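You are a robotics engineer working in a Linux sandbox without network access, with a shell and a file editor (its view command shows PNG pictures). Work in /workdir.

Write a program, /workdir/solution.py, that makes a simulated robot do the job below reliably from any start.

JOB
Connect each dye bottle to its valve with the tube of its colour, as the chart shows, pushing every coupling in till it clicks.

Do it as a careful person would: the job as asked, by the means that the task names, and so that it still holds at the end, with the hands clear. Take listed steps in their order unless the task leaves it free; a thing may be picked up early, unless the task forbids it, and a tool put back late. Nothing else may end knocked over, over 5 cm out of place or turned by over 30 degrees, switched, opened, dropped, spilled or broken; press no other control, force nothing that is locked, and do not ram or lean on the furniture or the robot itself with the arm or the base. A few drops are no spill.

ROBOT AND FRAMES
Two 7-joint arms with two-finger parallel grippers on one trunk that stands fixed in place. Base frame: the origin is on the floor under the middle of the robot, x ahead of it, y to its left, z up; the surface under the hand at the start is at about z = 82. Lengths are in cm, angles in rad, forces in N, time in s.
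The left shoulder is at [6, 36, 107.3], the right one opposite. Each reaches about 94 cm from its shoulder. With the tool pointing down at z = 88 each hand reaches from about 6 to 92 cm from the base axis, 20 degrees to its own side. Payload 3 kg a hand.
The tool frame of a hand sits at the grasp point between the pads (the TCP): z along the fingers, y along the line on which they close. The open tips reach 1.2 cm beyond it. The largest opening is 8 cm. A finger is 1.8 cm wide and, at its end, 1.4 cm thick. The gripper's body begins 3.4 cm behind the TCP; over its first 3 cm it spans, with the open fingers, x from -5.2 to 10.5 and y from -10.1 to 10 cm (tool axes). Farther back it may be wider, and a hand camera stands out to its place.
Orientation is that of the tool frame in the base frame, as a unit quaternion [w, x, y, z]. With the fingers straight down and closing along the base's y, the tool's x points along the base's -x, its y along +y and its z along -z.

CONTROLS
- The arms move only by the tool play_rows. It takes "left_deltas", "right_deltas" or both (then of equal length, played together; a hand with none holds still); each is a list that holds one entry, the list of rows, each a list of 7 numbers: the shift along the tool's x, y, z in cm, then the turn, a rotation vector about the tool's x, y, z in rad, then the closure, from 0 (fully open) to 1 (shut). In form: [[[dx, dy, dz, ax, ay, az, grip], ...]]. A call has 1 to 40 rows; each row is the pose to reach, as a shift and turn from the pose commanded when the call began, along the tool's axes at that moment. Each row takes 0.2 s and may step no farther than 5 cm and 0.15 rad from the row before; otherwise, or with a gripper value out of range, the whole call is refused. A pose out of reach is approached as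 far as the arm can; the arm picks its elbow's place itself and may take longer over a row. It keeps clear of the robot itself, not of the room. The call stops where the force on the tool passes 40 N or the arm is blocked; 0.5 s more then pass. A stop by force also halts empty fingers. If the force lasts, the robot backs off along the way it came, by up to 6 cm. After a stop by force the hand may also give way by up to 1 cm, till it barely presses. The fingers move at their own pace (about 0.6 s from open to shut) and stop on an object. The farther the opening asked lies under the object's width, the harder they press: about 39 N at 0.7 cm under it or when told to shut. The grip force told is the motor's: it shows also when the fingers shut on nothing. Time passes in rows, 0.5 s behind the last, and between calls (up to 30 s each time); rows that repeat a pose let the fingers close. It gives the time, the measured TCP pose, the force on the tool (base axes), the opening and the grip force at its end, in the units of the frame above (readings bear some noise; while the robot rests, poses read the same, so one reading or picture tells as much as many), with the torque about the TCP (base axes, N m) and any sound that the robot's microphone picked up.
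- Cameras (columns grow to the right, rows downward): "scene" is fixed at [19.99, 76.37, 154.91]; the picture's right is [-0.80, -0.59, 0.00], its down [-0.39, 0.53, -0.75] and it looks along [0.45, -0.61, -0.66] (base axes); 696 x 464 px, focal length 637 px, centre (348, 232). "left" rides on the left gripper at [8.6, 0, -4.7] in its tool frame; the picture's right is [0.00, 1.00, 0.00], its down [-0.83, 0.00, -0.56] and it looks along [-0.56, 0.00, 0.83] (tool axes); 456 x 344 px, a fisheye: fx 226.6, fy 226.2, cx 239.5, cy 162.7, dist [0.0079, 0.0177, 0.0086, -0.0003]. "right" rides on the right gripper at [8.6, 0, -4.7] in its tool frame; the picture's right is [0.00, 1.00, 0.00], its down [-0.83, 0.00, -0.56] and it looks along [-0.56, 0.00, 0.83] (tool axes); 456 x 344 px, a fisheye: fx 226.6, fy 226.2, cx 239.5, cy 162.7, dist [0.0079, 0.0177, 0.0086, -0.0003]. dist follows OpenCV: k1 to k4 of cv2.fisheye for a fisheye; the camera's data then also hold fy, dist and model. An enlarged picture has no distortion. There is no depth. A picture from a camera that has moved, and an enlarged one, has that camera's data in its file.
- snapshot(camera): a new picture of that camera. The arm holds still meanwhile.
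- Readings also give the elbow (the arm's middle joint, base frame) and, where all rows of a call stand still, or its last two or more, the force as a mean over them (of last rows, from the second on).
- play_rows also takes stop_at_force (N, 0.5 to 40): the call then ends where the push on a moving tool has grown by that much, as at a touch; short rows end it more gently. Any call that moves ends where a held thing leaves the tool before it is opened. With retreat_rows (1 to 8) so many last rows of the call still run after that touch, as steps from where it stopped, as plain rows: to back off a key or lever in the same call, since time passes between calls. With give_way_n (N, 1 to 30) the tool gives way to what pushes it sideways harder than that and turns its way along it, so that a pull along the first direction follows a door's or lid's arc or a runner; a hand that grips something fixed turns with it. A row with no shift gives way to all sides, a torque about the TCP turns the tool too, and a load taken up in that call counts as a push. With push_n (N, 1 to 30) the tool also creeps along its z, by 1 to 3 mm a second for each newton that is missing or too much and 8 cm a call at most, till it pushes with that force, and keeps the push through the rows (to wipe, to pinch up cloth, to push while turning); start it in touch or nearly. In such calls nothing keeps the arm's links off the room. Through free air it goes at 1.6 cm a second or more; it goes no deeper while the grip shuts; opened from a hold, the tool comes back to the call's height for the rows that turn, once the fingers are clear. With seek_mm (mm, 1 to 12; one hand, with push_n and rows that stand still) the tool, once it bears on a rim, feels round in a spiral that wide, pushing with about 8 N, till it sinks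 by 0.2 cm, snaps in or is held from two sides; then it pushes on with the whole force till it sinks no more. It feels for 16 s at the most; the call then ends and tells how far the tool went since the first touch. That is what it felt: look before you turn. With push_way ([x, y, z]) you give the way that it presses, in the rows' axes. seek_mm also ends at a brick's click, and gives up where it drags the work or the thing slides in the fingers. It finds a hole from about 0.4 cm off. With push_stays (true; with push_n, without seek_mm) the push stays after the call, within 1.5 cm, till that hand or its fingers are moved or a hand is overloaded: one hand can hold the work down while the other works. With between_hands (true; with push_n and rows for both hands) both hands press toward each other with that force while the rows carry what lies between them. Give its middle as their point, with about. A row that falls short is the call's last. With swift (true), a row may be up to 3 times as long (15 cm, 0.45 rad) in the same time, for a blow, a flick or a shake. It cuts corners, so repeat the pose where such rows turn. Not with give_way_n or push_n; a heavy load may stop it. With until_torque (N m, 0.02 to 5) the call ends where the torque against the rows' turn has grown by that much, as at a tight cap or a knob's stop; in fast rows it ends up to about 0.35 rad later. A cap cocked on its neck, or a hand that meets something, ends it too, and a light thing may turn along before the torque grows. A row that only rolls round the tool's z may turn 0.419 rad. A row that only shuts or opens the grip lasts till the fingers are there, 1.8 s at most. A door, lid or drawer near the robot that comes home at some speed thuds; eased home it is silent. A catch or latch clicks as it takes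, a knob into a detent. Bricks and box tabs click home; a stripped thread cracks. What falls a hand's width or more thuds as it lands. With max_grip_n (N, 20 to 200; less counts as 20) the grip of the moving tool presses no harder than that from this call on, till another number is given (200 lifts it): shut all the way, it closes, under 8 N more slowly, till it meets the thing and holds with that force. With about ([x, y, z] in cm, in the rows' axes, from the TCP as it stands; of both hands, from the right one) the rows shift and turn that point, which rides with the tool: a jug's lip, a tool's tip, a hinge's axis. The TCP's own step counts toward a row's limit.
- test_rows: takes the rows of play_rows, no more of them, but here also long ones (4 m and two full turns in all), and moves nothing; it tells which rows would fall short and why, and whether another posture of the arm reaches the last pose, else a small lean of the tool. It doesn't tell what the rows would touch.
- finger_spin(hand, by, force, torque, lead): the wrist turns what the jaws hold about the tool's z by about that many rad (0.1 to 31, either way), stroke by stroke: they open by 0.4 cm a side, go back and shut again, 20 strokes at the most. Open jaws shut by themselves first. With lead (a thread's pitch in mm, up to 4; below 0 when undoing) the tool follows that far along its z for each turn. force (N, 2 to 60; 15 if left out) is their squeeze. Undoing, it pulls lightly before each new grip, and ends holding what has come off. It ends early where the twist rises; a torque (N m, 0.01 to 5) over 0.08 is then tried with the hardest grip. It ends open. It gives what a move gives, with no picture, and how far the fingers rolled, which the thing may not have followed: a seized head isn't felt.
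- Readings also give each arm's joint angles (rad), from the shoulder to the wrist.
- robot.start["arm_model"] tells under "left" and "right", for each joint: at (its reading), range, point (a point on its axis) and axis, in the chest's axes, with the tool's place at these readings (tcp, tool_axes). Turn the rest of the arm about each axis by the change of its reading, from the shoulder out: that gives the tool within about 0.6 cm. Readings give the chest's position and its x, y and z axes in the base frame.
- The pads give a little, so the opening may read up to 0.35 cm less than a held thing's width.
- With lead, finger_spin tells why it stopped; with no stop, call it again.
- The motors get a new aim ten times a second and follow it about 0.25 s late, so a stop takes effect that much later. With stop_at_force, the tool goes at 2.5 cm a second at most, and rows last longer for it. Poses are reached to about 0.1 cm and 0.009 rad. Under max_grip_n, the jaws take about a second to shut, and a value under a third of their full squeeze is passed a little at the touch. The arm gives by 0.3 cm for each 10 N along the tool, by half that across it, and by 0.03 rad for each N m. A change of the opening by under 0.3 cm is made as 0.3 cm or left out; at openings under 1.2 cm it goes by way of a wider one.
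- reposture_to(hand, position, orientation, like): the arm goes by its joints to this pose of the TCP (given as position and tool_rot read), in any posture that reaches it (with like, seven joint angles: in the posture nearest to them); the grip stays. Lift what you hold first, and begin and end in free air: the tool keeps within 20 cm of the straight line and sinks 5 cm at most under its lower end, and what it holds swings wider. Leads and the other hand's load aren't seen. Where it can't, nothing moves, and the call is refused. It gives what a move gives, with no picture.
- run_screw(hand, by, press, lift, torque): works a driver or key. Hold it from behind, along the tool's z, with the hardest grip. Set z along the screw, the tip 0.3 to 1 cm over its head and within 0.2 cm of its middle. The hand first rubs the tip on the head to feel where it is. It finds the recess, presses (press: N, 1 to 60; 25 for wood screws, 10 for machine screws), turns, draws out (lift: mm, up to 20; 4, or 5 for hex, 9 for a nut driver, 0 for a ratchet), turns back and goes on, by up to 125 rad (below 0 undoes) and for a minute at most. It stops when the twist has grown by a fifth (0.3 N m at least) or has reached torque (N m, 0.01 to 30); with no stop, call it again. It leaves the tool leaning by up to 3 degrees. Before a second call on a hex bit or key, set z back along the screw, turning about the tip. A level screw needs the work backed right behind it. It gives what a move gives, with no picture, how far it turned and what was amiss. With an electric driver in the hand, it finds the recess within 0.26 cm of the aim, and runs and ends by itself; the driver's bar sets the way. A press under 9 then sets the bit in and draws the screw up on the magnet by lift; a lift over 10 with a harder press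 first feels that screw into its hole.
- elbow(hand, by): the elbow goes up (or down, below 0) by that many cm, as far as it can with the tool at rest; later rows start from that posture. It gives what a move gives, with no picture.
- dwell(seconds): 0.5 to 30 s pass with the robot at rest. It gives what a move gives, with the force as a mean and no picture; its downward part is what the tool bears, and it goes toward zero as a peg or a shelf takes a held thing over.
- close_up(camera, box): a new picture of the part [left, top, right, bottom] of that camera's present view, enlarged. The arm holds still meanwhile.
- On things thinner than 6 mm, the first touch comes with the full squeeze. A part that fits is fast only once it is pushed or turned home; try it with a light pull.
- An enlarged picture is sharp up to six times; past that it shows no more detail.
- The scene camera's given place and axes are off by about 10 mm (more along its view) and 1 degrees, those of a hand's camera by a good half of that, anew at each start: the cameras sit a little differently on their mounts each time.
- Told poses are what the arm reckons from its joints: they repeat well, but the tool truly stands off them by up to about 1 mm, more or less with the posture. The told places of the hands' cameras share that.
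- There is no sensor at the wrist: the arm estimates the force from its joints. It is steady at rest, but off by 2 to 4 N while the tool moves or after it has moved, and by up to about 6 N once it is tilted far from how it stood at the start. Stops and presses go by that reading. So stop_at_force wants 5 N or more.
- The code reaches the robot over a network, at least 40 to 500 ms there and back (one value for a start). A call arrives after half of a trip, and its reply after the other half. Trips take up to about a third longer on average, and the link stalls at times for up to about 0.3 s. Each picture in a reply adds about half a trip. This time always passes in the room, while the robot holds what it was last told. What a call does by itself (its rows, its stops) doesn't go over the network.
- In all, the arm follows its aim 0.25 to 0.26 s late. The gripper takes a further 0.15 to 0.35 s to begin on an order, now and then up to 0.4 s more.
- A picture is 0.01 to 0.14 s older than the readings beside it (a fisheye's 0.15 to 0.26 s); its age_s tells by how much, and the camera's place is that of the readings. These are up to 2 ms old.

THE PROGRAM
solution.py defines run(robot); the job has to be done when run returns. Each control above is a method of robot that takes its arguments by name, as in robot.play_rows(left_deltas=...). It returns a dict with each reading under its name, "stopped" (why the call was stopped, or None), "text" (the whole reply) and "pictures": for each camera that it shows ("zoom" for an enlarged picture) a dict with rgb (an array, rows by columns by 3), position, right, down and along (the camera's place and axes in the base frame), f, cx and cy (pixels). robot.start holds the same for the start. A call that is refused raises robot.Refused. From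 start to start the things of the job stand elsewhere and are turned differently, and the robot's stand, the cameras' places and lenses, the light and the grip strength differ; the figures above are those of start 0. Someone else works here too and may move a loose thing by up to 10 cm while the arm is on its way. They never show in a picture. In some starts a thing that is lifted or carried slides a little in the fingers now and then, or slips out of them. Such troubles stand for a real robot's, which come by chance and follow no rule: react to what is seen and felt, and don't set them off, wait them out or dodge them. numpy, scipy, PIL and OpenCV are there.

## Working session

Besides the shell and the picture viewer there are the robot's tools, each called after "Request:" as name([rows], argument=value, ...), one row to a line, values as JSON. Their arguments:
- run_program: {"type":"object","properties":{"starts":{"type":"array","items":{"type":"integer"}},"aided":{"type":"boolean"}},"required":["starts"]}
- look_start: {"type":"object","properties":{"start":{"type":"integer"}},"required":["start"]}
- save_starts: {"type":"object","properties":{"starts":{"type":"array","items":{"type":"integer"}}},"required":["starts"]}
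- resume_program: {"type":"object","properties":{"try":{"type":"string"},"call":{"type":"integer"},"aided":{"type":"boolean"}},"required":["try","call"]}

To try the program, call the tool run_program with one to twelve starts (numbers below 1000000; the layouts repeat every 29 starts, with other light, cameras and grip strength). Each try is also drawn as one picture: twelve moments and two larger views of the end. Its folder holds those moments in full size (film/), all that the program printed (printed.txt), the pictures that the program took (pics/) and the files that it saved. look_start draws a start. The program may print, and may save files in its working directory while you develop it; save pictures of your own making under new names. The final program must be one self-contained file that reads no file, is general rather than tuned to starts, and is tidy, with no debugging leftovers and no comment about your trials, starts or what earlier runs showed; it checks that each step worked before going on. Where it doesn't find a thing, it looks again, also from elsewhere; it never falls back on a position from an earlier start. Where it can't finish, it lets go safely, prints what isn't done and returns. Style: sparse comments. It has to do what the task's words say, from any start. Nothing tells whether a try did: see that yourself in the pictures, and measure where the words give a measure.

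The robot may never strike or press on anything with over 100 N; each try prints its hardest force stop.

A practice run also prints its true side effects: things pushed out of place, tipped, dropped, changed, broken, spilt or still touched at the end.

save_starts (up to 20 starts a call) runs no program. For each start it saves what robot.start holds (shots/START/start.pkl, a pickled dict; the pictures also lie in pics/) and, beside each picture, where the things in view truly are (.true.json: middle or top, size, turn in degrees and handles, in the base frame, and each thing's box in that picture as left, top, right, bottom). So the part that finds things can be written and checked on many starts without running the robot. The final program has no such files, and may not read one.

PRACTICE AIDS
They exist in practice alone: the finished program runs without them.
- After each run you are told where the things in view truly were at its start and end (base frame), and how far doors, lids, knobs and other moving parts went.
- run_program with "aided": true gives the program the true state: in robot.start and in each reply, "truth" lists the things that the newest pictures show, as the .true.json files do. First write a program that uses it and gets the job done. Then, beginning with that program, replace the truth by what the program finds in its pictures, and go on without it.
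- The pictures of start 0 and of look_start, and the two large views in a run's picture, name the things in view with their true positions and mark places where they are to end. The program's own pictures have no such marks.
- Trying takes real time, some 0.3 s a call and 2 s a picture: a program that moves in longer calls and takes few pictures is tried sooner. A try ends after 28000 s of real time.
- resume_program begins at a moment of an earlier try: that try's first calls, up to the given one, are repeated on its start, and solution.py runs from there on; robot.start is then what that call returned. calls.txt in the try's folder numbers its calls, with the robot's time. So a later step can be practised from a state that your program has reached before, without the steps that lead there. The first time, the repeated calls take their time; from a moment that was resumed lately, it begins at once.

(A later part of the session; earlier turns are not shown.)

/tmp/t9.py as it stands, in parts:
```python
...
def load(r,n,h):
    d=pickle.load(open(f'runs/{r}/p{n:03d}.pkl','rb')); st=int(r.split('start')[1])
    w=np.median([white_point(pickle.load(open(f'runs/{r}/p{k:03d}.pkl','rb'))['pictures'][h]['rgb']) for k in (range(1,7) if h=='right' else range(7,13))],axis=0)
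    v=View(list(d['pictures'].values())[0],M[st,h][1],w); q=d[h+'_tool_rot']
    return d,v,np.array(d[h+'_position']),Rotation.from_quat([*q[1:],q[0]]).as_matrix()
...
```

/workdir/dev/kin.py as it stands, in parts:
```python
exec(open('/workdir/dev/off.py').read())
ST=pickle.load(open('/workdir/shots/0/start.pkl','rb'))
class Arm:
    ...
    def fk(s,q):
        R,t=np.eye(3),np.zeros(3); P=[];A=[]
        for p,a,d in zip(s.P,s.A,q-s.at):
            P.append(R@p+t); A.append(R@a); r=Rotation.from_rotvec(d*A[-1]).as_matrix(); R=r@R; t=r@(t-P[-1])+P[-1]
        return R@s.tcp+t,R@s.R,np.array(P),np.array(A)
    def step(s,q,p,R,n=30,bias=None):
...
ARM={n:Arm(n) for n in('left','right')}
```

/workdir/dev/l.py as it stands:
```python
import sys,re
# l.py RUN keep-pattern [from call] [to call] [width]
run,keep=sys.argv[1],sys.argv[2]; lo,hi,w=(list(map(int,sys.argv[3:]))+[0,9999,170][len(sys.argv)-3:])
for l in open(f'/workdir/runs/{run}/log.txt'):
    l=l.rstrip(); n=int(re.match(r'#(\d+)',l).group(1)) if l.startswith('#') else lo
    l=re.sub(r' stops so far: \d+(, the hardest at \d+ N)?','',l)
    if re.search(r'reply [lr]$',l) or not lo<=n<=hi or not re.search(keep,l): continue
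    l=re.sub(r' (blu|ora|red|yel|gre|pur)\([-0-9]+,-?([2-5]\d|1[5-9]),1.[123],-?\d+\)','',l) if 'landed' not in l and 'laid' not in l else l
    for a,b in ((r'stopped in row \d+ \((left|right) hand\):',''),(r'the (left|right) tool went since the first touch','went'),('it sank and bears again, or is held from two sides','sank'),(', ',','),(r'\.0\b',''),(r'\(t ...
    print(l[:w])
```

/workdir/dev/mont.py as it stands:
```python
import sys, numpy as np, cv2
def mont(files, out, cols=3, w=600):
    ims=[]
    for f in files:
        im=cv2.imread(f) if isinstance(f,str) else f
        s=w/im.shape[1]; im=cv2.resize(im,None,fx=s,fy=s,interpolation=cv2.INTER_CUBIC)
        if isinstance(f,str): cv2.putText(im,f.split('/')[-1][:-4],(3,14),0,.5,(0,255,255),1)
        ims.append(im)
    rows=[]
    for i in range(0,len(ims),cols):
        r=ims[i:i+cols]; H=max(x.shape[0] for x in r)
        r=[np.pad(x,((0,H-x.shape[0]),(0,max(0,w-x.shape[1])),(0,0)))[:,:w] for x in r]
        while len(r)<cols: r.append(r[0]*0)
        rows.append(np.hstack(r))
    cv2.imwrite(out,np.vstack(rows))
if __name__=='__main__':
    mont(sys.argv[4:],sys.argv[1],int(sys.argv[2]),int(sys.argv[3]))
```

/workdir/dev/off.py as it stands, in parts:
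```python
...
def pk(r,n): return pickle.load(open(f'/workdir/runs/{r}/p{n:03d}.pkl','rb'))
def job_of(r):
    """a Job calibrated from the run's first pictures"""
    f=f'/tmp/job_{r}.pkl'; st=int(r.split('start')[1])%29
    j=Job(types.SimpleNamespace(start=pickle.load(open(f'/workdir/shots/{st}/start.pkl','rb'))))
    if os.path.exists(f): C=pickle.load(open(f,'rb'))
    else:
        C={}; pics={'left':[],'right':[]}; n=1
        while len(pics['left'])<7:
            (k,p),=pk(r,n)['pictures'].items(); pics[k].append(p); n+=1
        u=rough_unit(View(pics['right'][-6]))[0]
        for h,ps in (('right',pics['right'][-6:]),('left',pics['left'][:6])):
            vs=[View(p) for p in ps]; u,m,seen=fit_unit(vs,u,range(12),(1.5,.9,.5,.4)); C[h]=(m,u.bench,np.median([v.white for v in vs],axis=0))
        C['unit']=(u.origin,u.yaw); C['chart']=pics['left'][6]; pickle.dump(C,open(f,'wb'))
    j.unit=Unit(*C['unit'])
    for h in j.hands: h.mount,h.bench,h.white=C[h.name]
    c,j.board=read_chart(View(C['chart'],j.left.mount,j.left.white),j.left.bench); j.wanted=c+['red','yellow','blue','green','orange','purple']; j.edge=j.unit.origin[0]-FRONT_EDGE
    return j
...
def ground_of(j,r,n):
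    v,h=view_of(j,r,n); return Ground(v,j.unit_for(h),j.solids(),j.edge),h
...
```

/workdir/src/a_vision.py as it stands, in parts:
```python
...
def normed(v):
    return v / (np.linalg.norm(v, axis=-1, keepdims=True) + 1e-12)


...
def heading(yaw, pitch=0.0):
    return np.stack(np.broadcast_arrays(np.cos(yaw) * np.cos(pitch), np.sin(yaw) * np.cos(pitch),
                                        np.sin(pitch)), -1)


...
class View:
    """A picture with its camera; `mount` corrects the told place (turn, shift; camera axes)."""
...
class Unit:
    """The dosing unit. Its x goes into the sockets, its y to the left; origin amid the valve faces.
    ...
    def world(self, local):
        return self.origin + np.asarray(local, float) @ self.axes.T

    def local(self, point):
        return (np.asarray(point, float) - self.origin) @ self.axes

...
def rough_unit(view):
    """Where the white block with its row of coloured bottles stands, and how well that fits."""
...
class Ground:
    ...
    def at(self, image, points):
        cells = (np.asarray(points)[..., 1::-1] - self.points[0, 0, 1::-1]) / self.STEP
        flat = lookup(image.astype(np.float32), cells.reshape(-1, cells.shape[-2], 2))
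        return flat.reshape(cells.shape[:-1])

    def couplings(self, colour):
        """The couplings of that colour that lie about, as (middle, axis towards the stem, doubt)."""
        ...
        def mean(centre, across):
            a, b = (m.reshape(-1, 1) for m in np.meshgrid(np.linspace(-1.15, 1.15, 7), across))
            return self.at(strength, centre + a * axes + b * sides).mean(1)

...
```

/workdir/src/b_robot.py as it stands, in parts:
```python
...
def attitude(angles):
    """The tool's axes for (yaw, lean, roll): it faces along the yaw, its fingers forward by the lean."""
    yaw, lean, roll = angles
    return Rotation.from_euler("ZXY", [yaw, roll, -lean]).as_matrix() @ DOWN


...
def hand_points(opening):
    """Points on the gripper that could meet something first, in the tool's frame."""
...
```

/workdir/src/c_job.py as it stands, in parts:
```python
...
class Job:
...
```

```bash
cd /workdir && cat > /tmp/t27.py <<'EOF'
exec(open('/workdir/dev/kin.py').read())
L=pickle.load(open('/tmp/layouts.pkl','rb'))
j=Job(types.SimpleNamespace(start=ST))
def cond(a,q):
    t,r,P,A=a.fk(q); J=np.vstack([np.cross(A,(t-P)/50).T,A.T]); return np.linalg.svd(J)[1][-1]
def nearest(a,p,ang,like):
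    q=np.array(like,float); q,_=a.step(q,p,attitude(ang),60,bias=np.array(like,float)); return a.step(q,p,attitude(ang),10)
REST=[0,-.6,0,2.6,0,1,0]; OUT=[-0.95,1.3,1.3,2.2,-1.9,0.57,-0.2]
for s in (13,5,0,2,18,20):
    o,yaw,th=L[s]; u=j.unit=Unit(o,yaw); print(s,np.round(o,1),round(yaw,2))
    for h in j.hands:
        a=ARM[h.name]; p0=np.array([44,u.origin[1]+50*h.side,111]); q0,e0=nearest(a,p0,(0,.2,0),REST)
        for y in (4.1,12.3):
            touch=u.world([2,y*h.side,4.72]); ang=(yaw-h.side*np.pi/2,.65 if y>12 else .5,.55*h.side)
            hover=touch+[-2,4*h.side,9]
            q1,e=nearest(a,hover,ang,OUT)
            path=[a.fk(q0+k*(q1-q0)) for k in np.linspace(0,1,21)]
            P=np.array([p[0] for p in path]); d=normed(hover-p0); dev=np.linalg.norm((P-p0)-np.outer((P-p0)@d,d),axis=1).max()
            pts=np.vstack([p[0]+hand_points(0)@p[1].T for p in path])
            q2,e2=a.path(q1,hover,ang,touch,ang,n=6)
            print('  ',h.name,y,q1,'e%.1f cond %.3f dev %.1f'%(e,cond(a,q1),dev),'minz %.1f maxx(unit) %.1f'%(pts[:,2].min(),u.local(pts)[:,0].max()),'elbow',a.fk(q1)[2][3].round(),'touch %.1f %.3f'%(e2,cond(a,q2)))
        if s==13: print(P[::2].round())
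EOF
python /tmp/t27.py
```

```text
13 [49.5  6.  84.6] 0.0
   left 4.1 [-1.38  1.21  1.6   2.62 -1.8   0.64 -0.24] e0.0 cond 0.261 dev 28.4 minz 74.2 maxx(unit) 7.7 elbow [ 20.  63. 119.] touch 0.0 0.292
   left 12.3 [-1.67  1.38  1.52  2.69 -1.59  0.55 -0.71] e0.0 cond 0.230 dev 32.1 minz 71.2 maxx(unit) 8.0 elbow [ 11.  68. 113.] touch 0.0 0.239
[[ 44.  56. 111.]
 [ 44.  57. 104.]
 [ 43.  57.  96.]
 [ 41.  55.  88.]
 [ 39.  52.  81.]
 [ 37.  46.  75.]
 [ 37.  39.  73.]
 [ 38.  31.  74.]
 [ 41.  25.  79.]
 [ 46.  22.  87.]
 [ 50.  22.  98.]]
   right 4.1 [-0.98  1.17  1.57  2.44 -1.9   0.74  0.05] e0.0 cond 0.310 dev 24.8 minz 77.6 maxx(unit) 7.7 elbow [ 29. -55. 120.] touch 0.0 0.324
   right 12.3 [-1.27  1.26  1.52  2.56 -1.86  0.52 -0.22] e0.0 cond 0.237 dev 27.7 minz 75.2 maxx(unit) 8.0 elbow [ 23. -62. 117.] touch 0.0 0.274
[[ 44. -44. 111.]
 [ 45. -45. 105.]
 [ 46. -46.  98.]
 [ 45. -45.  91.]
 [ 45. -42.  85.]
 [ 43. -37.  80.]
 [ 43. -31.  77.]
 [ 42. -23.  77.]
 [ 44. -16.  81.]
 [ 46. -12.  88.]
 [ 50. -10.  98.]]
5 [49.5  1.5 84.6] 0.05
   left 4.1 [-1.23  1.19  1.61  2.57 -1.89  0.71 -0.03] e0.0 cond 0.286 dev 27.2 minz 75.5 maxx(unit) 8.4 elbow [ 23.  61. 119.] touch 0.0 0.316
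   left 12.3 [-1.54  1.27  1.53  2.67 -1.77  0.49 -0.39] e0.0 cond 0.212 dev 29.7 minz 73.3 maxx(unit) 8.2 elbow [ 15.  66. 116.] touch 0.0 0.260
   right 4.1 [-1.13  1.19  1.58  2.5  -1.84  0.67 -0.12] e0.0 cond 0.283 dev 26.2 minz 76.3 maxx(unit) 7.5 elbow [ 26. -59. 119.] touch 0.0 0.303
   right 12.3 [-1.41  1.3   1.51  2.59 -1.7   0.5  -0.5 ] e0.0 cond 0.224 dev 29.1 minz 73.7 maxx(unit) 7.8 elbow [ 19. -65. 115.] touch 0.0 0.246
0 [59.5  1.5 84.6] 0.0
   left 4.1 [-1.06  1.21  1.5   2.27 -1.74  0.64 -0.31] e0.0 cond 0.290 dev 24.2 minz 77.7 maxx(unit) 7.7 elbow [ 28.  58. 118.] touch 0.0 0.282
   left 12.3 [-1.31  1.38  1.49  2.36 -1.58  0.56 -0.67] e0.0 cond 0.267 dev 28.3 minz 73.9 maxx(unit) 8.0 elbow [ 22.  64. 112.] touch 0.0 0.241
   right 4.1 [-0.98  1.21  1.49  2.23 -1.76  0.65 -0.25] e0.0 cond 0.297 dev 23.2 minz 78.7 maxx(unit) 7.7 elbow [ 29. -56. 118.] touch 0.0 0.287
   right 12.3 [-1.23  1.35  1.48  2.33 -1.63  0.54 -0.58] e0.0 cond 0.259 dev 27.0 minz 75.2 maxx(unit) 8.0 elbow [ 24. -63. 113.] touch 0.0 0.240
2 [66.  -9.5 84.6] 0.05
   left 4.1 [-0.66  1.25  1.43  1.92 -1.76  0.71 -0.21] e0.0 cond 0.315 dev 17.3 minz 83.8 maxx(unit) 7.9 elbow [ 35.  48. 116.] touch 0.0 0.286
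   left 12.3 [-0.92  1.33  1.44  2.06 -1.7   0.55 -0.42] e0.0 cond 0.270 dev 21.3 minz 80.0 maxx(unit) 8.2 elbow [ 31.  56. 114.] touch 0.0 0.244
   right 4.1 [-1.15  1.35  1.5   2.15 -1.55  0.68 -0.72] e0.0 cond 0.314 dev 26.0 minz 75.5 maxx(unit) 7.5 elbow [ 26. -61. 114.] touch 0.0 0.279
   right 12.3 [-1.33  1.59  1.55  2.16 -1.38  0.76 -1.08] e0.0 cond 0.343 dev 30.6 minz 71.7 maxx(unit) 7.8 elbow [ 21. -65. 107.] touch 0.0 0.302
18 [ 67.5 -14.5  84.6] 0.0
   left 4.1 [-0.5   1.3   1.41  1.75 -1.72  0.73 -0.3 ] e0.0 cond 0.308 dev 14.1 minz 86.5 maxx(unit) 7.7 elbow [ 37.  44. 115.] touch 0.0 0.269
   left 12.3 [-0.75  1.38  1.44  1.91 -1.66  0.58 -0.49] e0.0 cond 0.280 dev 18.7 minz 82.4 maxx(unit) 8.0 elbow [ 34.  51. 112.] touch 0.0 0.245
   right 4.1 [-1.23  1.37  1.51  2.14 -1.52  0.69 -0.77] e0.0 cond 0.319 dev 27.3 minz 74.2 maxx(unit) 7.7 elbow [ 24. -63. 113.] touch 0.0 0.282
   right 12.3 [-1.41  1.61  1.56  2.14 -1.36  0.79 -1.13] e0.0 cond 0.349 dev 31.8 minz 70.4 maxx(unit) 8.0 elbow [ 19. -66. 106.] touch 0.0 0.310
20 [69.  -4.  84.6] 0.0
   left 4.1 [-0.76  1.3   1.44  1.9  -1.66  0.68 -0.44] e0.0 cond 0.309 dev 18.7 minz 82.2 maxx(unit) 7.7 elbow [ 34.  51. 115.] touch 0.0 0.276
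   left 12.3 [-0.99  1.45  1.48  2.01 -1.54  0.61 -0.73] e0.0 cond 0.296 dev 23.3 minz 78.2 maxx(unit) 8.0 elbow [ 30.  58. 110.] touch 0.0 0.256
   right 4.1 [-0.96  1.32  1.46  2.01 -1.6   0.67 -0.57] e0.0 cond 0.310 dev 22.3 minz 78.9 maxx(unit) 7.7 elbow [ 30. -56. 114.] touch 0.0 0.276
   right 12.3 [-1.17  1.51  1.51  2.07 -1.46  0.67 -0.91] e0.0 cond 0.317 dev 27.0 minz 74.7 maxx(unit) 8.0 elbow [ 26. -62. 109.] touch 0.0 0.275
```

```bash
cd /workdir && cat > /tmp/t28.py <<'EOF'
exec(open('/workdir/dev/kin.py').read())
L=pickle.load(open('/tmp/layouts.pkl','rb'))
j=Job(types.SimpleNamespace(start=ST))
def cond(a,q):
    t,r,P,A=a.fk(q); J=np.vstack([np.cross(A,(t-P)/50).T,A.T]); return np.linalg.svd(J)[1][-1]
def nearest(a,p,ang,like):
    q=np.array(like,float); q,_=a.step(q,p,attitude(ang),60,bias=np.array(like,float)); return a.step(q,p,attitude(ang),10)
REST=[0,-.6,0,2.6,0,1,0]
def jpath(a,q0,q1):
    path=[a.fk(q0+k*(q1-q0)) for k in np.linspace(0,1,21)]
    P=np.array([p[0] for p in path]); line=np.linspace(P[0],P[-1],21); d=P-line
    return d.min(0).round(),d.max(0).round()
def rows(a,q,p0,a0,p1,a1,n=16):
    C=9;M=9;E=0
    for k in np.arange(1,n+1)/n:
        q,e=a.step(q,p0+k*(p1-p0),attitude(np.array(a0)+k*(np.array(a1)-a0)),5); C=min(C,cond(a,q)); M=min(M,np.minimum(q-a.range[:,0],a.range[:,1]-q).min()); E=max(E,e)
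    return q,'cond %.2f margin %.2f err %.1f'%(C,M,E)
for OUT in ([1.0,-.8,-.8,2.6,-.6,1.1,.5],[1.5,-1.1,-1.3,2.6,-1.0,1.2,.5],[1.8,-1.4,-1.5,2.6,-1.3,1.4,.5]):
  print('OUT',OUT)
  for s in (13,0,18):
    o,yaw,th=L[s]; u=j.unit=Unit(o,yaw)
    for h in j.hands:
        a=ARM[h.name]; p0=np.array([44,u.origin[1]+50*h.side,111]); a0=(0,.2,0); q0,e0=nearest(a,p0,a0,REST)
        q1,e=nearest(a,p0,a0,OUT); print(s,h.name,q1,*jpath(a,q0,q1),a.fk(q1)[2][3].round())
        for y in (4.1,12.3):
            touch=u.world([2,y*h.side,4.72]); ang=(yaw-h.side*np.pi/2,.65 if y>12 else .5,.55*h.side)
            hover=touch+[-2,4*h.side,9]
            q2,t=rows(a,q1,p0,a0,hover,ang); q3,t3=rows(a,q2,hover,ang,touch,ang,5)
            print('       ',y,q3,t,t3,a.fk(q3)[2][3].round())
EOF
python /tmp/t28.py
```

```text
OUT [1.0, -0.8, -0.8, 2.6, -0.6, 1.1, 0.5]
13 left [ 0.68 -0.97 -0.97  2.45 -0.79  1.23  0.13] [-1. -1.  0.] [0. 0. 3.] [ -8.  56. 129.]
        4.1 [ 2.15 -0.92 -1.89  2.4  -2.17  0.34  0.25] cond 0.10 margin 0.25 err 0.0 cond 0.13 margin 0.51 err 0.0 [ 27.  54. 124.]
        12.3 [ 1.8  -1.22 -1.91  2.5  -1.99  0.29 -0.34] cond 0.17 margin 0.23 err 0.0 cond 0.14 margin 0.38 err 0.0 [ 21.  64. 116.]
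13 right [ 0.76 -0.97 -0.81  2.58 -0.72  1.21  0.37] [-1. -0.  0.] [0. 0. 3.] [ -6. -56. 130.]
        4.1 [ 2.86 -0.61 -2.16  2.4   0.73 -0.52 -1.94] cond 0.03 margin 0.23 err 0.0 cond 0.09 margin 0.00 err 9.5 [ 29. -35. 131.]
        12.3 [ 2.24 -1.03 -1.94  2.32 -2.29  0.25  0.31] cond 0.05 margin 0.26 err 0.0 cond 0.15 margin 0.58 err 0.0 [ 30. -54. 121.]
0 left [ 0.7  -0.98 -0.91  2.51 -0.77  1.23  0.22] [-1. -0.  0.] [0. 0. 3.] [ -8.  56. 129.]
        4.1 [ 2.57 -0.83 -2.21  2.04 -1.88  0.13  0.12] cond 0.13 margin 0.41 err 0.0 cond 0.10 margin 0.29 err 0.0 [ 32.  45. 125.]
        12.3 [ 2.19 -1.07 -2.05  2.17 -1.73  0.11 -0.39] cond 0.17 margin 0.38 err 0.0 cond 0.12 margin 0.65 err 0.0 [ 29.  56. 119.]
0 right [ 0.72 -0.98 -0.87  2.54 -0.75  1.22  0.28] [-1. -0.  0.] [0. 0. 3.] [ -7. -56. 129.]
        4.1 [ 2.78 -0.74 -2.37  1.97 -1.87  0.05  0.25] cond 0.11 margin 0.41 err 0.0 cond 0.07 margin 0.09 err 0.0 [ 32. -40. 127.]
        12.3 [ 2.32 -1.01 -2.1   2.11 -1.81  0.06 -0.21] cond 0.15 margin 0.38 err 0.0 cond 0.09 margin 0.54 err 0.0 [ 31. -52. 121.]
18 left [ 0.86 -0.91 -0.71  2.61 -0.66  1.17  0.55] [-1. -0.  0.] [0. 0. 2.] [ -4.  56. 132.]
        4.1 [ 0.69  0.78  0.02  1.59  0.95  0.07 -1.95] cond 0.05 margin 0.44 err 0.0 cond 0.16 margin 0.65 err 0.0 [ 28.  18. 124.]
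        12.3 [ 2.86 -0.94 -2.42  1.78 -1.02 -0.05 -0.65] cond 0.08 margin 0.25 err 0.0 cond 0.15 margin 0.00 err 3.8 [ 36.  39. 121.]
18 right [ 0.7  -0.95 -1.11  2.31 -0.81  1.25 -0.04] [-2. -0.  0.] [0. 1. 5.] [ -7. -57. 129.]
        4.1 [ 2.18 -1.18 -1.97  2.01 -1.54  0.34 -0.65] cond 0.26 margin 0.56 err 0.0 cond 0.21 margin 0.55 err 0.0 [ 30. -57. 116.]
        12.3 [ 1.92 -1.44 -1.85  2.06 -1.32  0.45 -1.14] cond 0.30 margin 0.34 err 0.0 cond 0.27 margin 0.29 err 0.0 [ 24. -63. 109.]
OUT [1.5, -1.1, -1.3, 2.6, -1.0, 1.2, 0.5]
13 left [ 0.91 -1.28 -1.02  2.41 -1.03  1.5   0.3 ] [-3. -2.  0.] [0. 0. 6.] [ -6.  63. 121.]
        4.1 [ 1.99 -1.4  -1.78  2.48 -2.14  0.72 -0.11] cond 0.29 margin 0.28 err 0.0 cond 0.29 margin 0.33 err 0.0 [ 26.  61. 111.]
        12.3 [ 1.64 -1.65 -1.85  2.56 -1.99  0.67 -0.6 ] cond 0.28 margin 0.13 err 0.0 cond 0.28 margin 0.07 err 0.0 [ 16.  67. 102.]
13 right [ 1.04 -1.26 -0.93  2.54 -0.97  1.47  0.57] [-3. -0.  0.] [0. 1. 5.] [ -3. -64. 122.]
        4.1 [ 2.43 -1.17 -1.83  2.26 -2.14  0.64  0.23] cond 0.28 margin 0.35 err 0.0 cond 0.28 margin 0.44 err 0.0 [ 34. -50. 118.]
        12.3 [ 2.08 -1.44 -1.83  2.4  -2.18  0.57 -0.1 ] cond 0.25 margin 0.29 err 0.0 cond 0.26 margin 0.29 err 0.0 [ 28. -60. 109.]
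0 left [ 0.95 -1.28 -0.98  2.47 -1.01  1.49  0.4 ] [-3. -1.  0.] [0. 0. 6.] [ -5.  64. 121.]
        4.1 [ 2.27 -1.37 -1.81  2.12 -1.99  0.63 -0.2 ] cond 0.31 margin 0.44 err 0.0 cond 0.29 margin 0.36 err 0.0 [ 32.  55. 112.]
        12.3 [ 1.99 -1.58 -1.8   2.22 -1.88  0.58 -0.58] cond 0.30 margin 0.23 err 0.0 cond 0.27 margin 0.15 err 0.0 [ 26.  62. 105.]
0 right [ 0.98 -1.27 -0.96  2.5  -0.99  1.49  0.47] [-3. -0.  0.] [0. 1. 6.] [ -4. -64. 121.]
        4.1 [ 2.37 -1.33 -1.83  2.07 -1.99  0.62 -0.14] cond 0.30 margin 0.45 err 0.0 cond 0.29 margin 0.40 err 0.0 [ 34. -52. 113.]
        12.3 [ 2.08 -1.54 -1.81  2.18 -1.91  0.55 -0.49] cond 0.29 margin 0.28 err 0.0 cond 0.27 margin 0.19 err 0.0 [ 28. -60. 106.]
18 left [ 1.19 -1.18 -0.88  2.57 -0.93  1.43  0.77] [-3. -1.  0.] [0. 1. 5.] [  2.  64. 124.]
        4.1 [ 2.86 -1.31 -1.97  1.54 -1.73  0.54 -0.25] cond 0.28 margin 0.19 err 0.0 cond 0.25 margin 0.00 err 0.3 [ 38.  37. 112.]
        12.3 [ 2.59 -1.42 -1.9   1.72 -1.74  0.42 -0.43] cond 0.26 margin 0.44 err 0.0 cond 0.22 margin 0.27 err 0.0 [ 37.  46. 109.]
18 right [ 0.87 -1.25 -1.11  2.27 -1.05  1.49  0.12] [-3. -0.  0.] [0. 2. 8.] [ -7. -63. 121.]
        4.1 [ 2.06 -1.55 -1.76  2.02 -1.78  0.68 -0.7 ] cond 0.34 margin 0.26 err 0.0 cond 0.31 margin 0.18 err 0.0 [ 28. -60. 106.]
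        12.3 [ 1.85 -1.73 -1.72  2.04 -1.56  0.71 -1.09] cond 0.36 margin 0.06 err 0.0 cond 0.32 margin 0.00 err 0.0 [ 23. -63. 101.]
OUT [1.8, -1.4, -1.5, 2.6, -1.3, 1.4, 0.5]
13 left [ 1.07 -1.53 -1.    2.39 -1.18  1.74  0.4 ] [-5. -3.  0.] [0. 0. 9.] [ -3.  67. 113.]
        4.1 [ 1.92 -1.71 -1.75  2.52 -2.19  0.96 -0.28] cond 0.35 margin 0.06 err 0.0 cond 0.36 margin 0.02 err 0.0 [ 24.  62. 101.]
        12.3 [ 1.62 -1.73 -1.85  2.57 -2.    0.74 -0.64] cond 0.32 margin 0.00 err 0.0 cond 0.30 margin 0.00 err 0.0 [ 15.  66. 100.]
13 right [ 1.23 -1.49 -0.93  2.51 -1.12  1.71  0.68] [-5. -1.  0.] [0. 2. 7.] [  2. -68. 115.]
        4.1 [ 2.34 -1.51 -1.73  2.31 -2.21  0.9   0.04] cond 0.37 margin 0.24 err 0.0 cond 0.37 margin 0.22 err 0.0 [ 34. -53. 108.]
        12.3 [ 2.   -1.73 -1.79  2.44 -2.2   0.79 -0.29] cond 0.33 margin 0.06 err 0.0 cond 0.34 margin 0.00 err 0.0 [ 26. -61. 101.]
0 left [ 1.12 -1.53 -0.97  2.45 -1.16  1.73  0.5 ] [-5. -2.  0.] [0. 1. 8.] [ -1.  67. 113.]
        4.1 [ 2.21 -1.67 -1.7   2.16 -2.09  0.88 -0.34] cond 0.38 margin 0.14 err 0.0 cond 0.36 margin 0.06 err 0.0 [ 31.  56. 103.]
        12.3 [ 1.96 -1.73 -1.76  2.23 -1.92  0.7  -0.64] cond 0.36 margin 0.00 err 0.0 cond 0.31 margin 0.00 err 0.0 [ 25.  62. 101.]
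0 right [ 1.16 -1.52 -0.95  2.48 -1.15  1.72  0.58] [-5. -1.  0.] [0. 2. 8.] [ -0. -67. 114.]
        4.1 [ 2.3  -1.63 -1.7   2.11 -2.1   0.86 -0.28] cond 0.38 margin 0.18 err 0.0 cond 0.36 margin 0.10 err 0.0 [ 33. -54. 104.]
        12.3 [ 2.04 -1.73 -1.75  2.2  -1.97  0.71 -0.57] cond 0.36 margin 0.00 err 0.0 cond 0.32 margin 0.00 err 0.0 [ 27. -60. 101.]
18 left [ 1.39 -1.42 -0.91  2.54 -1.09  1.66  0.89] [-5. -1.  0.] [0. 2. 7.] [  7.  67. 117.]
        4.1 [ 2.79 -1.55 -1.75  1.56 -1.93  0.75 -0.31] cond 0.33 margin 0.24 err 0.0 cond 0.29 margin 0.07 err 0.0 [ 38.  39. 106.]
        12.3 [ 2.52 -1.68 -1.71  1.74 -1.91  0.65 -0.51] cond 0.32 margin 0.15 err 0.0 cond 0.29 margin 0.05 err 0.0 [ 36.  47. 103.]
18 right [ 1.02 -1.51 -1.05  2.25 -1.22  1.73  0.21] [-5. -0.  0.] [ 0.  4. 10.] [ -4. -66. 113.]
        4.1 [ 2.03 -1.73 -1.68  2.03 -1.87  0.83 -0.74] cond 0.38 margin 0.00 err 0.0 cond 0.35 margin 0.00 err 0.0 [ 27. -60. 101.]
        12.3 [ 1.85 -1.73 -1.72  2.04 -1.56  0.71 -1.09] cond 0.36 margin 0.00 err 0.1 cond 0.32 margin 0.00 err 0.0 [ 23. -64. 101.]
```

```bash
cd /workdir && python dev/l.py 021_start2 "seen|near|survey" 70 90 260; python dev/l.py 021_start0 "seen|near|TROUBLE|ADV" 0 900 200 | head -70; cat dev/v.py; python dev/v.py 021_start2 2 20 21
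```

```text
#73 p19 t130 survey left [-9.06,-4.21,17.45]
#74 p20 t130 seen yellow [54.77,-16.65,83.1] [.54,-.84,0] [-11.05,-7.83,-1.56] 0 False [0,0] TRUE ([55.1,-16.8,82.7],-58,0)
#74 p20 t130 seen yellow [61.74,2.73,82.94] [.99,.1,-.02] [-3.9,11.48,-1.72] 0 False [.05,.05] TRUE ([64.7,1.7,84.6],1,0)
#74 p20 t130 seen yellow [59.97,2.48,82.93] [.98,.18,-.03] [-5.67,11.25,-1.73] .03 False [0,0] TRUE ([64.7,1.7,84.6],1,0)
#74 p20 t130 seen yellow [56.04,1.77,82.84] [.96,.26,-.05] [-9.61,10.58,-1.82] 3.31 False [.03,.03] TRUE ([64.7,1.7,84.6],1,0)
#77 p21 t134 near yellow [60.54,2.2,83.35] [1,.04,.07] .39 TRUE ([64.7,1.7,84.6],1,0)
#86 p21 t150 survey left [-8.59,11.27,17.38]
#87 p22 t150 seen yellow [55.11,-16.37,82.98] [.59,-.81,-.03] [-10.71,-7.56,-1.68] .68 False [.04,.04] TRUE ([55.1,-16.8,82.7],-58,0)
#90 p23 t155 near yellow [55.06,-16.57,82.7] [.54,-.84,.02] .61 TRUE ([55.1,-16.8,82.7],-58,0)
#36 p16 t47 seen yellow [63.45,23.48,83.2] [1,-.01,0] [4.26,21.47,-1.52] 0 False [1.61,None] TRUE ([63.6,23.5,83.2],0,0)
#36 p16 t47 seen yellow [63.44,19.47,83.2] [1,-.01,.01] [4.25,17.46,-1.52] 0 True [None,None] TRUE ([63.6,19.5,83.2],0,0)
#36 p16 t47 ADVANCE yellow 0 left 0 1.61 TRUE ([63.6,23.5,83.2],0,0) ([63.6,19.5,83.2],0,0)
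#39 p17 t51 near yellow [63.32,23.51,83.42] [1,.02,.03] 1 TRUE ([63.6,23.5,83.2],0,0)
#73 p20 t122 seen yellow [46.82,-2.59,83.21] [.52,-.85,-.04] [-12.41,-4.59,-1.51] 0 False [0,.09] TRUE ([47,-2.8,82.7],-59,0)
#73 p20 t122 seen yellow [55.25,13.37,83.04] [.98,.17,-.01] [-3.97,11.36,-1.68] 1.89 False [.08,.08] TRUE ([58.1,12.5,84.6],0,1)
#73 p20 t122 ADVANCE yellow 7 left 0 0 TRUE ([58.1,12.5,84.6],0,1) ([47,-2.8,82.7],-59,0)
#76 p21 t128 near yellow [46.79,-2.36,83.12] [.52,-.85,-.03] .92 TRUE ([47,-2.8,82.7],-59,0)
#106 p24 t200 seen green [71.31,-39.07,82.95] [.86,-.51,-.01] [12.07,-41.09,-1.77] 0 False [None,.01] TRUE ([71.3,-39.3,83.2],-32,0)
#106 p24 t200 seen green [69.22,-42.53,82.95] [.85,-.52,-.01] [9.97,-44.55,-1.77] 0 True [None,0] TRUE ([69.2,-42.7,83.2],-32,0)
#106 p24 t200 ADVANCE green 1 right 0 .91 TRUE ([71.3,-39.3,83.2],-32,0) ([69.2,-42.7,83.2],-32,0)
#109 p25 t204 near green [71.22,-39.11,83.14] [.85,-.52,.02] .96 TRUE ([71.3,-39.3,83.2],-32,0)
#158 p30 t312 seen green [46.72,-6.52,83.07] [.46,-.89,-.04] [-12.71,-8.69,-1.65] 0 False [0,.09] TRUE ([46.8,-6.8,82.7],-62,0)
#158 p30 t312 ADVANCE green 9 right 0 .09 TRUE ([58.6,8.3,84.6],-1,0) ([46.8,-6.8,82.7],-62,0)
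#161 p31 t316 near green [46.78,-6.39,82.97] [.47,-.88,-.03] .92 TRUE ([46.8,-6.8,82.7],-62,0)
#189 p34 t375 seen red [73.46,-35.83,82.99] [.86,-.51,-.01] [14.47,-37.61,-1.63] 0 True [None,0] TRUE ([73.3,-35.9,83.2],-32,0)
#189 p34 t375 seen red [75.55,-32.38,82.98] [.86,-.51,0] [16.49,-34.11,-1.64] 0 False [None,0] TRUE ([75.4,-32.5,83.2],-32,0)
#189 p34 t375 ADVANCE red 2 right 0 .9 TRUE ([75.4,-32.5,83.2],-32,0) ([73.3,-35.9,83.2],-32,0)
#192 p35 t379 near red [75.48,-32.38,83.15] [.85,-.52,.05] .96 TRUE ([75.4,-32.5,83.2],-32,0)
#238 p40 t477 seen red [46.38,-10.58,83.19] [.45,-.89,-.04] [-12.99,-12.81,-1.53] 0 False [0,.09] TRUE ([46.5,-10.9,82.7],-63,0)
#238 p40 t477 ADVANCE red 6 left 0 0 TRUE ([58.6,4.1,84.6],-1,-1) ([46.5,-10.9,82.7],-63,0)
#241 p41 t482 near red [46.38,-10.44,83.11] [.46,-.89,-.04] .94 TRUE ([46.5,-10.9,82.7],-63,0)
#258 p43 t520 reply r the arm was blocked (arm near the other arm)
#258 p43 t520 TROUBLE the right hand was stopped: the arm was blocked (arm near the other arm)
#277 p45 t558 reply r the arm was blocked (arm near the other arm)
#277 p45 t558 TROUBLE the right hand was stopped: the arm was blocked (arm near the other arm)
#309 p48 t625 seen purple [77.79,-29.1,82.92] [.87,-.49,-.04] [18.81,-30.69,-1.8] 0 True [None,0]
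#309 p48 t625 seen purple [79.93,-25.67,82.91] [.87,-.49,-.04] [20.86,-27.2,-1.82] 0 False [None,0]
#309 p48 t625 ADVANCE purple 3 right 0 0
#312 p49 t629 near purple [79.81,-25.59,83.04] [.85,-.52,.07] .96
#314 p49 t633 TROUBLE the fingers don't get down to the purple tube
import sys,pickle,numpy as np,cv2
sys.path.insert(0,'/workdir/dev')
from mont import mont
import glob
if __name__=='__main__':
    run=glob.glob('/workdir/runs/'+sys.argv[1]+'*')[0] if '_' not in sys.argv[1] else '/workdir/runs/'+sys.argv[1]
    ims=[]
    for n in sys.argv[3:]:
        d=pickle.load(open(f'{run}/p{int(n):03d}.pkl','rb')); k,p=list(d['pictures'].items())[0]
        im=np.ascontiguousarray(p['rgb'][:,:,::-1] if k=='scene' else p['rgb'][::-1,::-1,::-1]); cv2.putText(im,n,(3,18),0,.6,(0,255,255),2); ims.append(im)
    mont(ims,'/workdir/pics/m.png',int(sys.argv[2]),456)
```

View /workdir/pics/m.png

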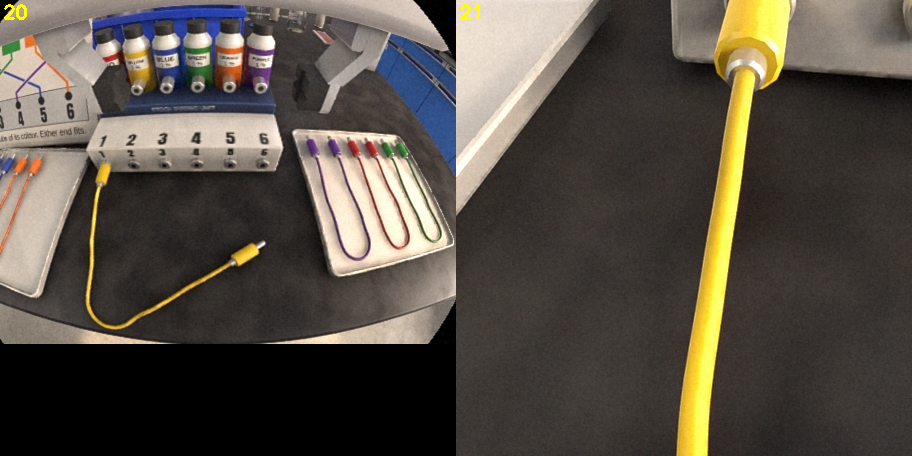

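```bash
cd /workdir && python - <<'EOF'
import re
s=open('dev/off.py').read()
s=s.replace("while len(pics['left'])<7:","while len(pics['left'])<7:").replace("u=rough_unit(View(pics['right'][-6]))[0]","if int(r[:3])>=21: pics['right']=pics['right'][:-1]\n        u=rough_unit(View(pics['right'][-6]))[0]")
open('dev/off.py','w').write(s)
EOF
cat > /tmp/t29.py <<'EOF'
exec(open('/workdir/dev/off.py').read())
from multiprocessing import Pool
def one(r):
    out=[]
    j=job_of(r); log=open(f'/workdir/runs/{r}/log.txt').read()
    for n in sorted({int(m) for m in re.findall(r' p(\d+) t\d+ seen',log)}):
        g,h=ground_of(j,r,n); tr=j.link.readings.get('truth',[])
        cols={m for m in re.findall(rf' p{n} t\d+ seen (\w+)',log)}
        for c in cols:
            if c=='purple': continue
            for m,a,d in g.couplings(c):
                T=[t for t in tr if t['name']==c+' coupling']
                e=min([np.linalg.norm((t['centre']-m)[:2]) for t in T]+[99]); 
                side=np.cross(Z,normed(a*[1,1,0])); t=g.tints[c]
                def prof(xs,ys): return g.at(t,m+np.array(xs)[:,None,None]*a+np.array(ys)[None,:,None]*side)
                p=prof(np.linspace(-.9,.9,5),np.linspace(-1.3,1.3,27)).mean(0)
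                w=(p>0.5*p.max()).sum()*.1; w2=p.sum()/p.max()*.1
                b=prof(np.linspace(-4,-2.6,5),np.linspace(-1.3,1.3,27)).mean(0)
                out.append((r,n,c,round(e,1),round(d,2),round(w,1),round(w2,2),round(p.sum()/(b.sum()+1e-6),1)))
    return out
if __name__=='__main__':
    rs=[os.path.basename(p) for p in glob.glob('/workdir/runs/02[01]_*')]
    R=sum(Pool(2).map(one,rs),[])
    good=np.array([x[4:] for x in R if x[3]<1.0]); print('good',len(good),np.percentile(good,[0,5,50,95,100],axis=0))
    for x in R:
        if x[3]>=1.0: print(*x)
EOF
time python /tmp/t29.py
```

```text
good 83 [[ 0.    0.8   0.85  1.6 ]
 [ 0.    1.1   1.08  2.61]
 [ 0.    1.4   1.37  4.1 ]
 [ 0.03  1.69  1.62  7.81]
 [ 0.68  1.8   1.8  24.9 ]]
021_start2 20 yellow 3.1 1.5 0.8 0.83 1.1
021_start2 20 yellow 4.8 1.53 0.7 0.78 1.1
021_start2 20 yellow 8.5 3.58 0.7 0.78 1.0
021_start2 31 yellow 3.0 0.0 0.7 0.79 1.1
021_start2 41 green 3.1 0.0 0.8 0.86 1.2
021_start2 51 red 3.8 1.19 0.7 0.79 1.3
021_start2 69 blue 2.8 0.13 0.9 0.86 1.7
020_start18 26 green 15.9 1.27 1.3 1.37 4.6
020_start18 29 green 13.6 3.31 1.1 1.11 3.0
020_start18 29 green 15.2 0.0 1.3 1.32 1.8
020_start18 35 green 10.8 0.88 1.3 1.21 1.3
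020_start18 37 green 13.2 1.26 1.2 1.17 1.2
020_start18 37 green 15.2 0.37 1.3 1.27 1.7
020_start18 39 green 12.3 1.38 1.1 1.14 0.9
020_start18 40 green 13.5 3.18 1.1 1.11 3.8
020_start18 40 green 15.2 0.45 1.3 1.27 1.5
020_start18 46 green 12.7 1.1 1.2 1.16 1.0
020_start18 47 green 13.6 1.54 1.2 1.11 1.7
020_start18 47 green 15.2 0.16 1.2 1.31 1.7
020_start24 28 green 16.9 1.42 1.3 1.44 5.6
020_start24 35 green 12.4 1.33 1.7 1.67 1.3
020_start24 37 green 15.9 0.89 1.9 1.72 2.1
020_start24 44 green 2.8 1.83 2.2 2.02 2.1
020_start24 45 green 5.8 1.71 2.1 1.87 1.1
020_start24 48 green 8.7 1.64 2.0 1.82 4.1
020_start24 48 green 15.6 1.23 2.4 2.21 1.8
020_start24 53 green 4.0 0.31 1.3 1.19 2.5
020_start24 53 green 11.7 0.43 1.1 1.06 25.5
020_start0 28 green 15.9 0.88 1.4 1.17 3.6
020_start0 47 yellow 7.8 2.38 1.3 1.21 4.6
020_start0 48 yellow 8.0 0.53 1.3 1.27 2.9
020_start0 51 yellow 7.9 1.93 1.3 1.21 2.8
020_start0 52 yellow 7.9 0.37 1.3 1.31 2.4
020_start0 55 yellow 7.1 0.92 1.0 1.1 2.0
020_start0 64 yellow 7.6 0.66 0.9 0.99 1.2
021_start0 20 yellow 1.4 0.0 1.7 1.51 2.3
021_start0 20 yellow 2.9 3.47 0.8 0.77 1.1
real	0m18.122s
user	0m31.180s
sys	0m0.476s
```

```bash
cd /workdir && python dev/l.py 021_start0 "." 300 330 330; cat runs/021_start0/printed.txt | tail; ls runs/021_start0/film; python - <<'EOF'
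exec(open('/workdir/dev/off.py').read())
L=pickle.load(open('/tmp/layouts.pkl','rb'))
for s in range(29):
    o,yaw,th=L[s]; u=Unit(o,yaw)
    R=[t for (n,_),t in th.items() if n=='red coupling']
    if not R: continue
    e=max(R,key=lambda t:t['centre'][1]); y=np.radians((e['yaw']+180)%180-90); p=np.array(e['centre'])+8*heading(y+np.pi/2)
    print(s,np.round(o[:2],1),round(yaw,2),'purple',(p-o)[:2].round(1),round(np.degrees(y)))
d=pk('021_start0',49); print(d['right_joint angles'],d['right_elbow'],d['right_position'])
EOF
python dev/v.py 021_start0 2 48 50
```

```text
#305 p47 t619 rest right [-1.042,-.735,.616,2.567,.578,1.094,-.763] [1.92,-19.61,135.21]
#305 p47 t619 PLUGGED 6
#307 p47 t623 rest left [-1.316,-.766,.749,2.515,.689,1.157,-.948] [7,17.6,134.3]
#308 p47 t625 survey right [7.94,-28.86,17.3]
#309 p48 t625 seen purple [77.79,-29.1,82.92] [.87,-.49,-.04] [18.81,-30.69,-1.8] 0 True [None,0]
#309 p48 t625 seen purple [79.93,-25.67,82.91] [.87,-.49,-.04] [20.86,-27.2,-1.82] 0 False [None,0]
#309 p48 t625 ADVANCE purple 3 right 0 0
#312 p49 t629 near purple [79.81,-25.59,83.04] [.85,-.52,.07] .96
#314 p49 t633 reply r the right forearm leant on something,up to 47 N hardest press of base,trunk or arm so far: 47 N the arm was blocked (forearm on something outside)
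#314 p49 t633 touch right 0 0 [-.55,.32,0] 2.92 True [.32,.08,1.96]
#314 p49 t633 TROUBLE the fingers don't get down to the purple tube
Trying again: the right hand was stopped: stopped in row 2 (left hand): the arm was blocked (arm near the other arm); the commanded pose is now the measured one
Trying again: the right hand was stopped: stopped in row 1 (left hand): the arm was blocked (arm near the other arm); the commanded pose is now the measured one
Trying again: the fingers don't get down to the purple tube
ABORT too many troubles
time 632.6 troubles 3 6 snaps 0 pops
00_0s.png
01_26s.png
02_53s.png
03_91s.png
04_119s.png
05_149s.png
06_194s.png
07_244s.png
08_309s.png
09_434s.png
10_543s.png
11_633s.png
0 [59.5  1.5] 0.0 purple [ 20.1 -27.2] -32
1 [59.5 -2.5] 0.0 purple [  7.4 -23.5] -1
2 [66.  -9.5] 0.05 purple [  5.1 -18.5] 3
3 [64.5 -3.5] 0.05 purple [ 11.9 -19.6] -2
4 [ 64.  -12.5] 0.0 purple [ 11.9 -18. ] 0
5 [49.5  1.5] 0.05 purple [  2.9 -20.8] 7
6 [59.5 -3. ] 0.0 purple [  7.3 -23. ] -10
7 [59.  -9.5] 0.05 purple [  5.1 -20.3] 11
8 [59.5 -9.5] 0.05 purple [  8.4 -18.9] -7
9 [59.5  7.5] 0.0 purple [  9.  -18.3] 0
10 [54.  -7.5] 0.0 purple [ 10.5 -22.4] -14
11 [49.5 -7. ] 0.05 purple [  2.2 -22. ] 12
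12 [53. -8.] 0.0 purple [ 13.6 -24.2] 0
13 [49.5  6. ] 0.0 purple [  6.5 -16.8] 1
14 [ 54.5 -13.5] 0.05 purple [ 11.2 -20.7] -5
15 [59.  -2.5] 0.05 purple [ 13.3 -22.2] -8
16 [64.   1.5] 0.0 purple [  7.6 -17.4] 0
17 [59.5  1.5] 0.0 purple [ 14.9 -25.5] -10
18 [ 67.5 -14.5] 0.0 purple [ 16.  -21.9] 13
19 [54.5 -4. ] 0.05 purple [ 12.  -23.2] -19
20 [69. -4.] 0.0 purple [  8.7 -22.1] 10
21 [55. -2.] -0.05 purple [ 15.4 -28.5] -30
22 [54.  -8.5] 0.05 purple [ 14.5 -20.4] -5
23 [54.  -9.5] 0.05 purple [  4.8 -18.1] 7
24 [55. -8.] 0.05 purple [ 11.3 -17.6] -1
25 [58.  -4.5] 0.05 purple [ 12.2 -22.5] -3
26 [ 53.5 -14.5] 0.05 purple [  9.7 -16.7] 22
27 [67.5 -2. ] 0.0 purple [ 14.8 -22.1] -2
28 [54.   1.5] 0.05 purple [ 11.4 -24.2] -12
[-2.269, -1.0, 2.173, 1.473, 0.798, 0.932, 0.295] [29.9, -18.09, 120.39] [79.53, -25.47, 90.57]Traceback (most recent call last):
  File "/workdir/dev/v.py", line 9, in <module>
    d=pickle.load(open(f'{run}/p{int(n):03d}.pkl','rb')); k,p=list(d['pictures'].items())[0]
                  ~~~~^^^^^^^^^^^^^^^^^^^^^^^^^^^^^^^^^
FileNotFoundError: [Errno 2] No such file or directory: '/workdir/runs/021_start0/p050.pkl'
```

View /workdir/pics/m.png

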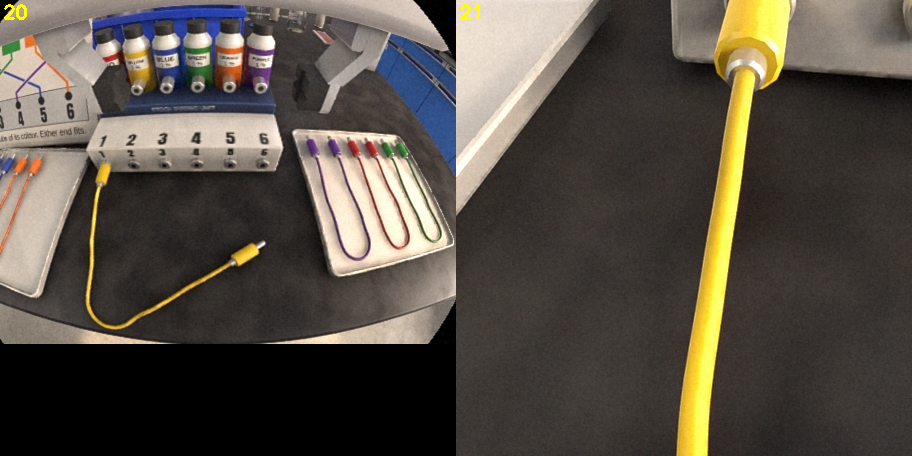

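View /workdir/runs/021_start0/film/11_633s.png

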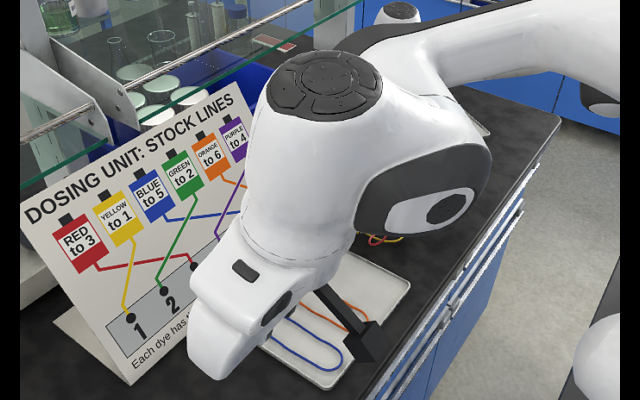

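```bash
cd /workdir && python - <<'EOF'
exec(open('/workdir/dev/kin.py').read())
a=ARM['right']
q=np.array([-2.269, -1.0, 2.173, 1.473, 0.798, 0.932, 0.295])
t,R,P,A=a.fk(q); print(t); print(P.round(1))
p=np.array([79.9,-25.6,85.3]); q2,e=a.step(q,p,attitude((-.55,.32,0))); print(a.fk(q2)[2].round(1))
like=np.array([0,-.6,0,2.6,0,1,0]); 
q3,e=a.path(a.step(like,np.array([44,-48,111]),attitude((0,.2,0)))[0],np.array([44,-48,111]),(0,.2,0),p-2*Z,(-.55,.32,0)); print(q3,e); print(a.fk(q3)[2].round(1))
EOF
python dev/v.py 021_start0 2 48 49; cp pics/m.png pics/m2.png
```

```text
[ 79.56 -25.46  90.6 ]
[[  6.  -36.  107.3]
 [  6.  -36.  107.3]
 [ 23.1 -15.6 124.4]
 [ 29.9 -18.1 120.4]
 [ 67.4 -21.4 109.1]
 [ 67.4 -21.4 109.1]
 [ 77.7 -24.4 100.4]]
[[  6.  -36.  107.3]
 [  6.  -36.  107.3]
 [ 23.5 -14.1 121.8]
 [ 30.1 -16.5 117.5]
 [ 66.1 -20.5 102.3]
 [ 66.1 -20.5 102.3]
 [ 77.2 -24.   94.8]]
[ 0.23  0.81 -0.08  1.56 -0.29  0.55  0.96] 2.114891542716863e-06
[[  6.  -36.  107.3]
 [  6.  -36.  107.3]
 [ 28.4 -30.8 129. ]
 [ 34.  -30.2 123. ]
 [ 66.5 -25.9 101.4]
 [ 66.5 -25.9 101.4]
 [ 77.2 -24.   92.8]]
```

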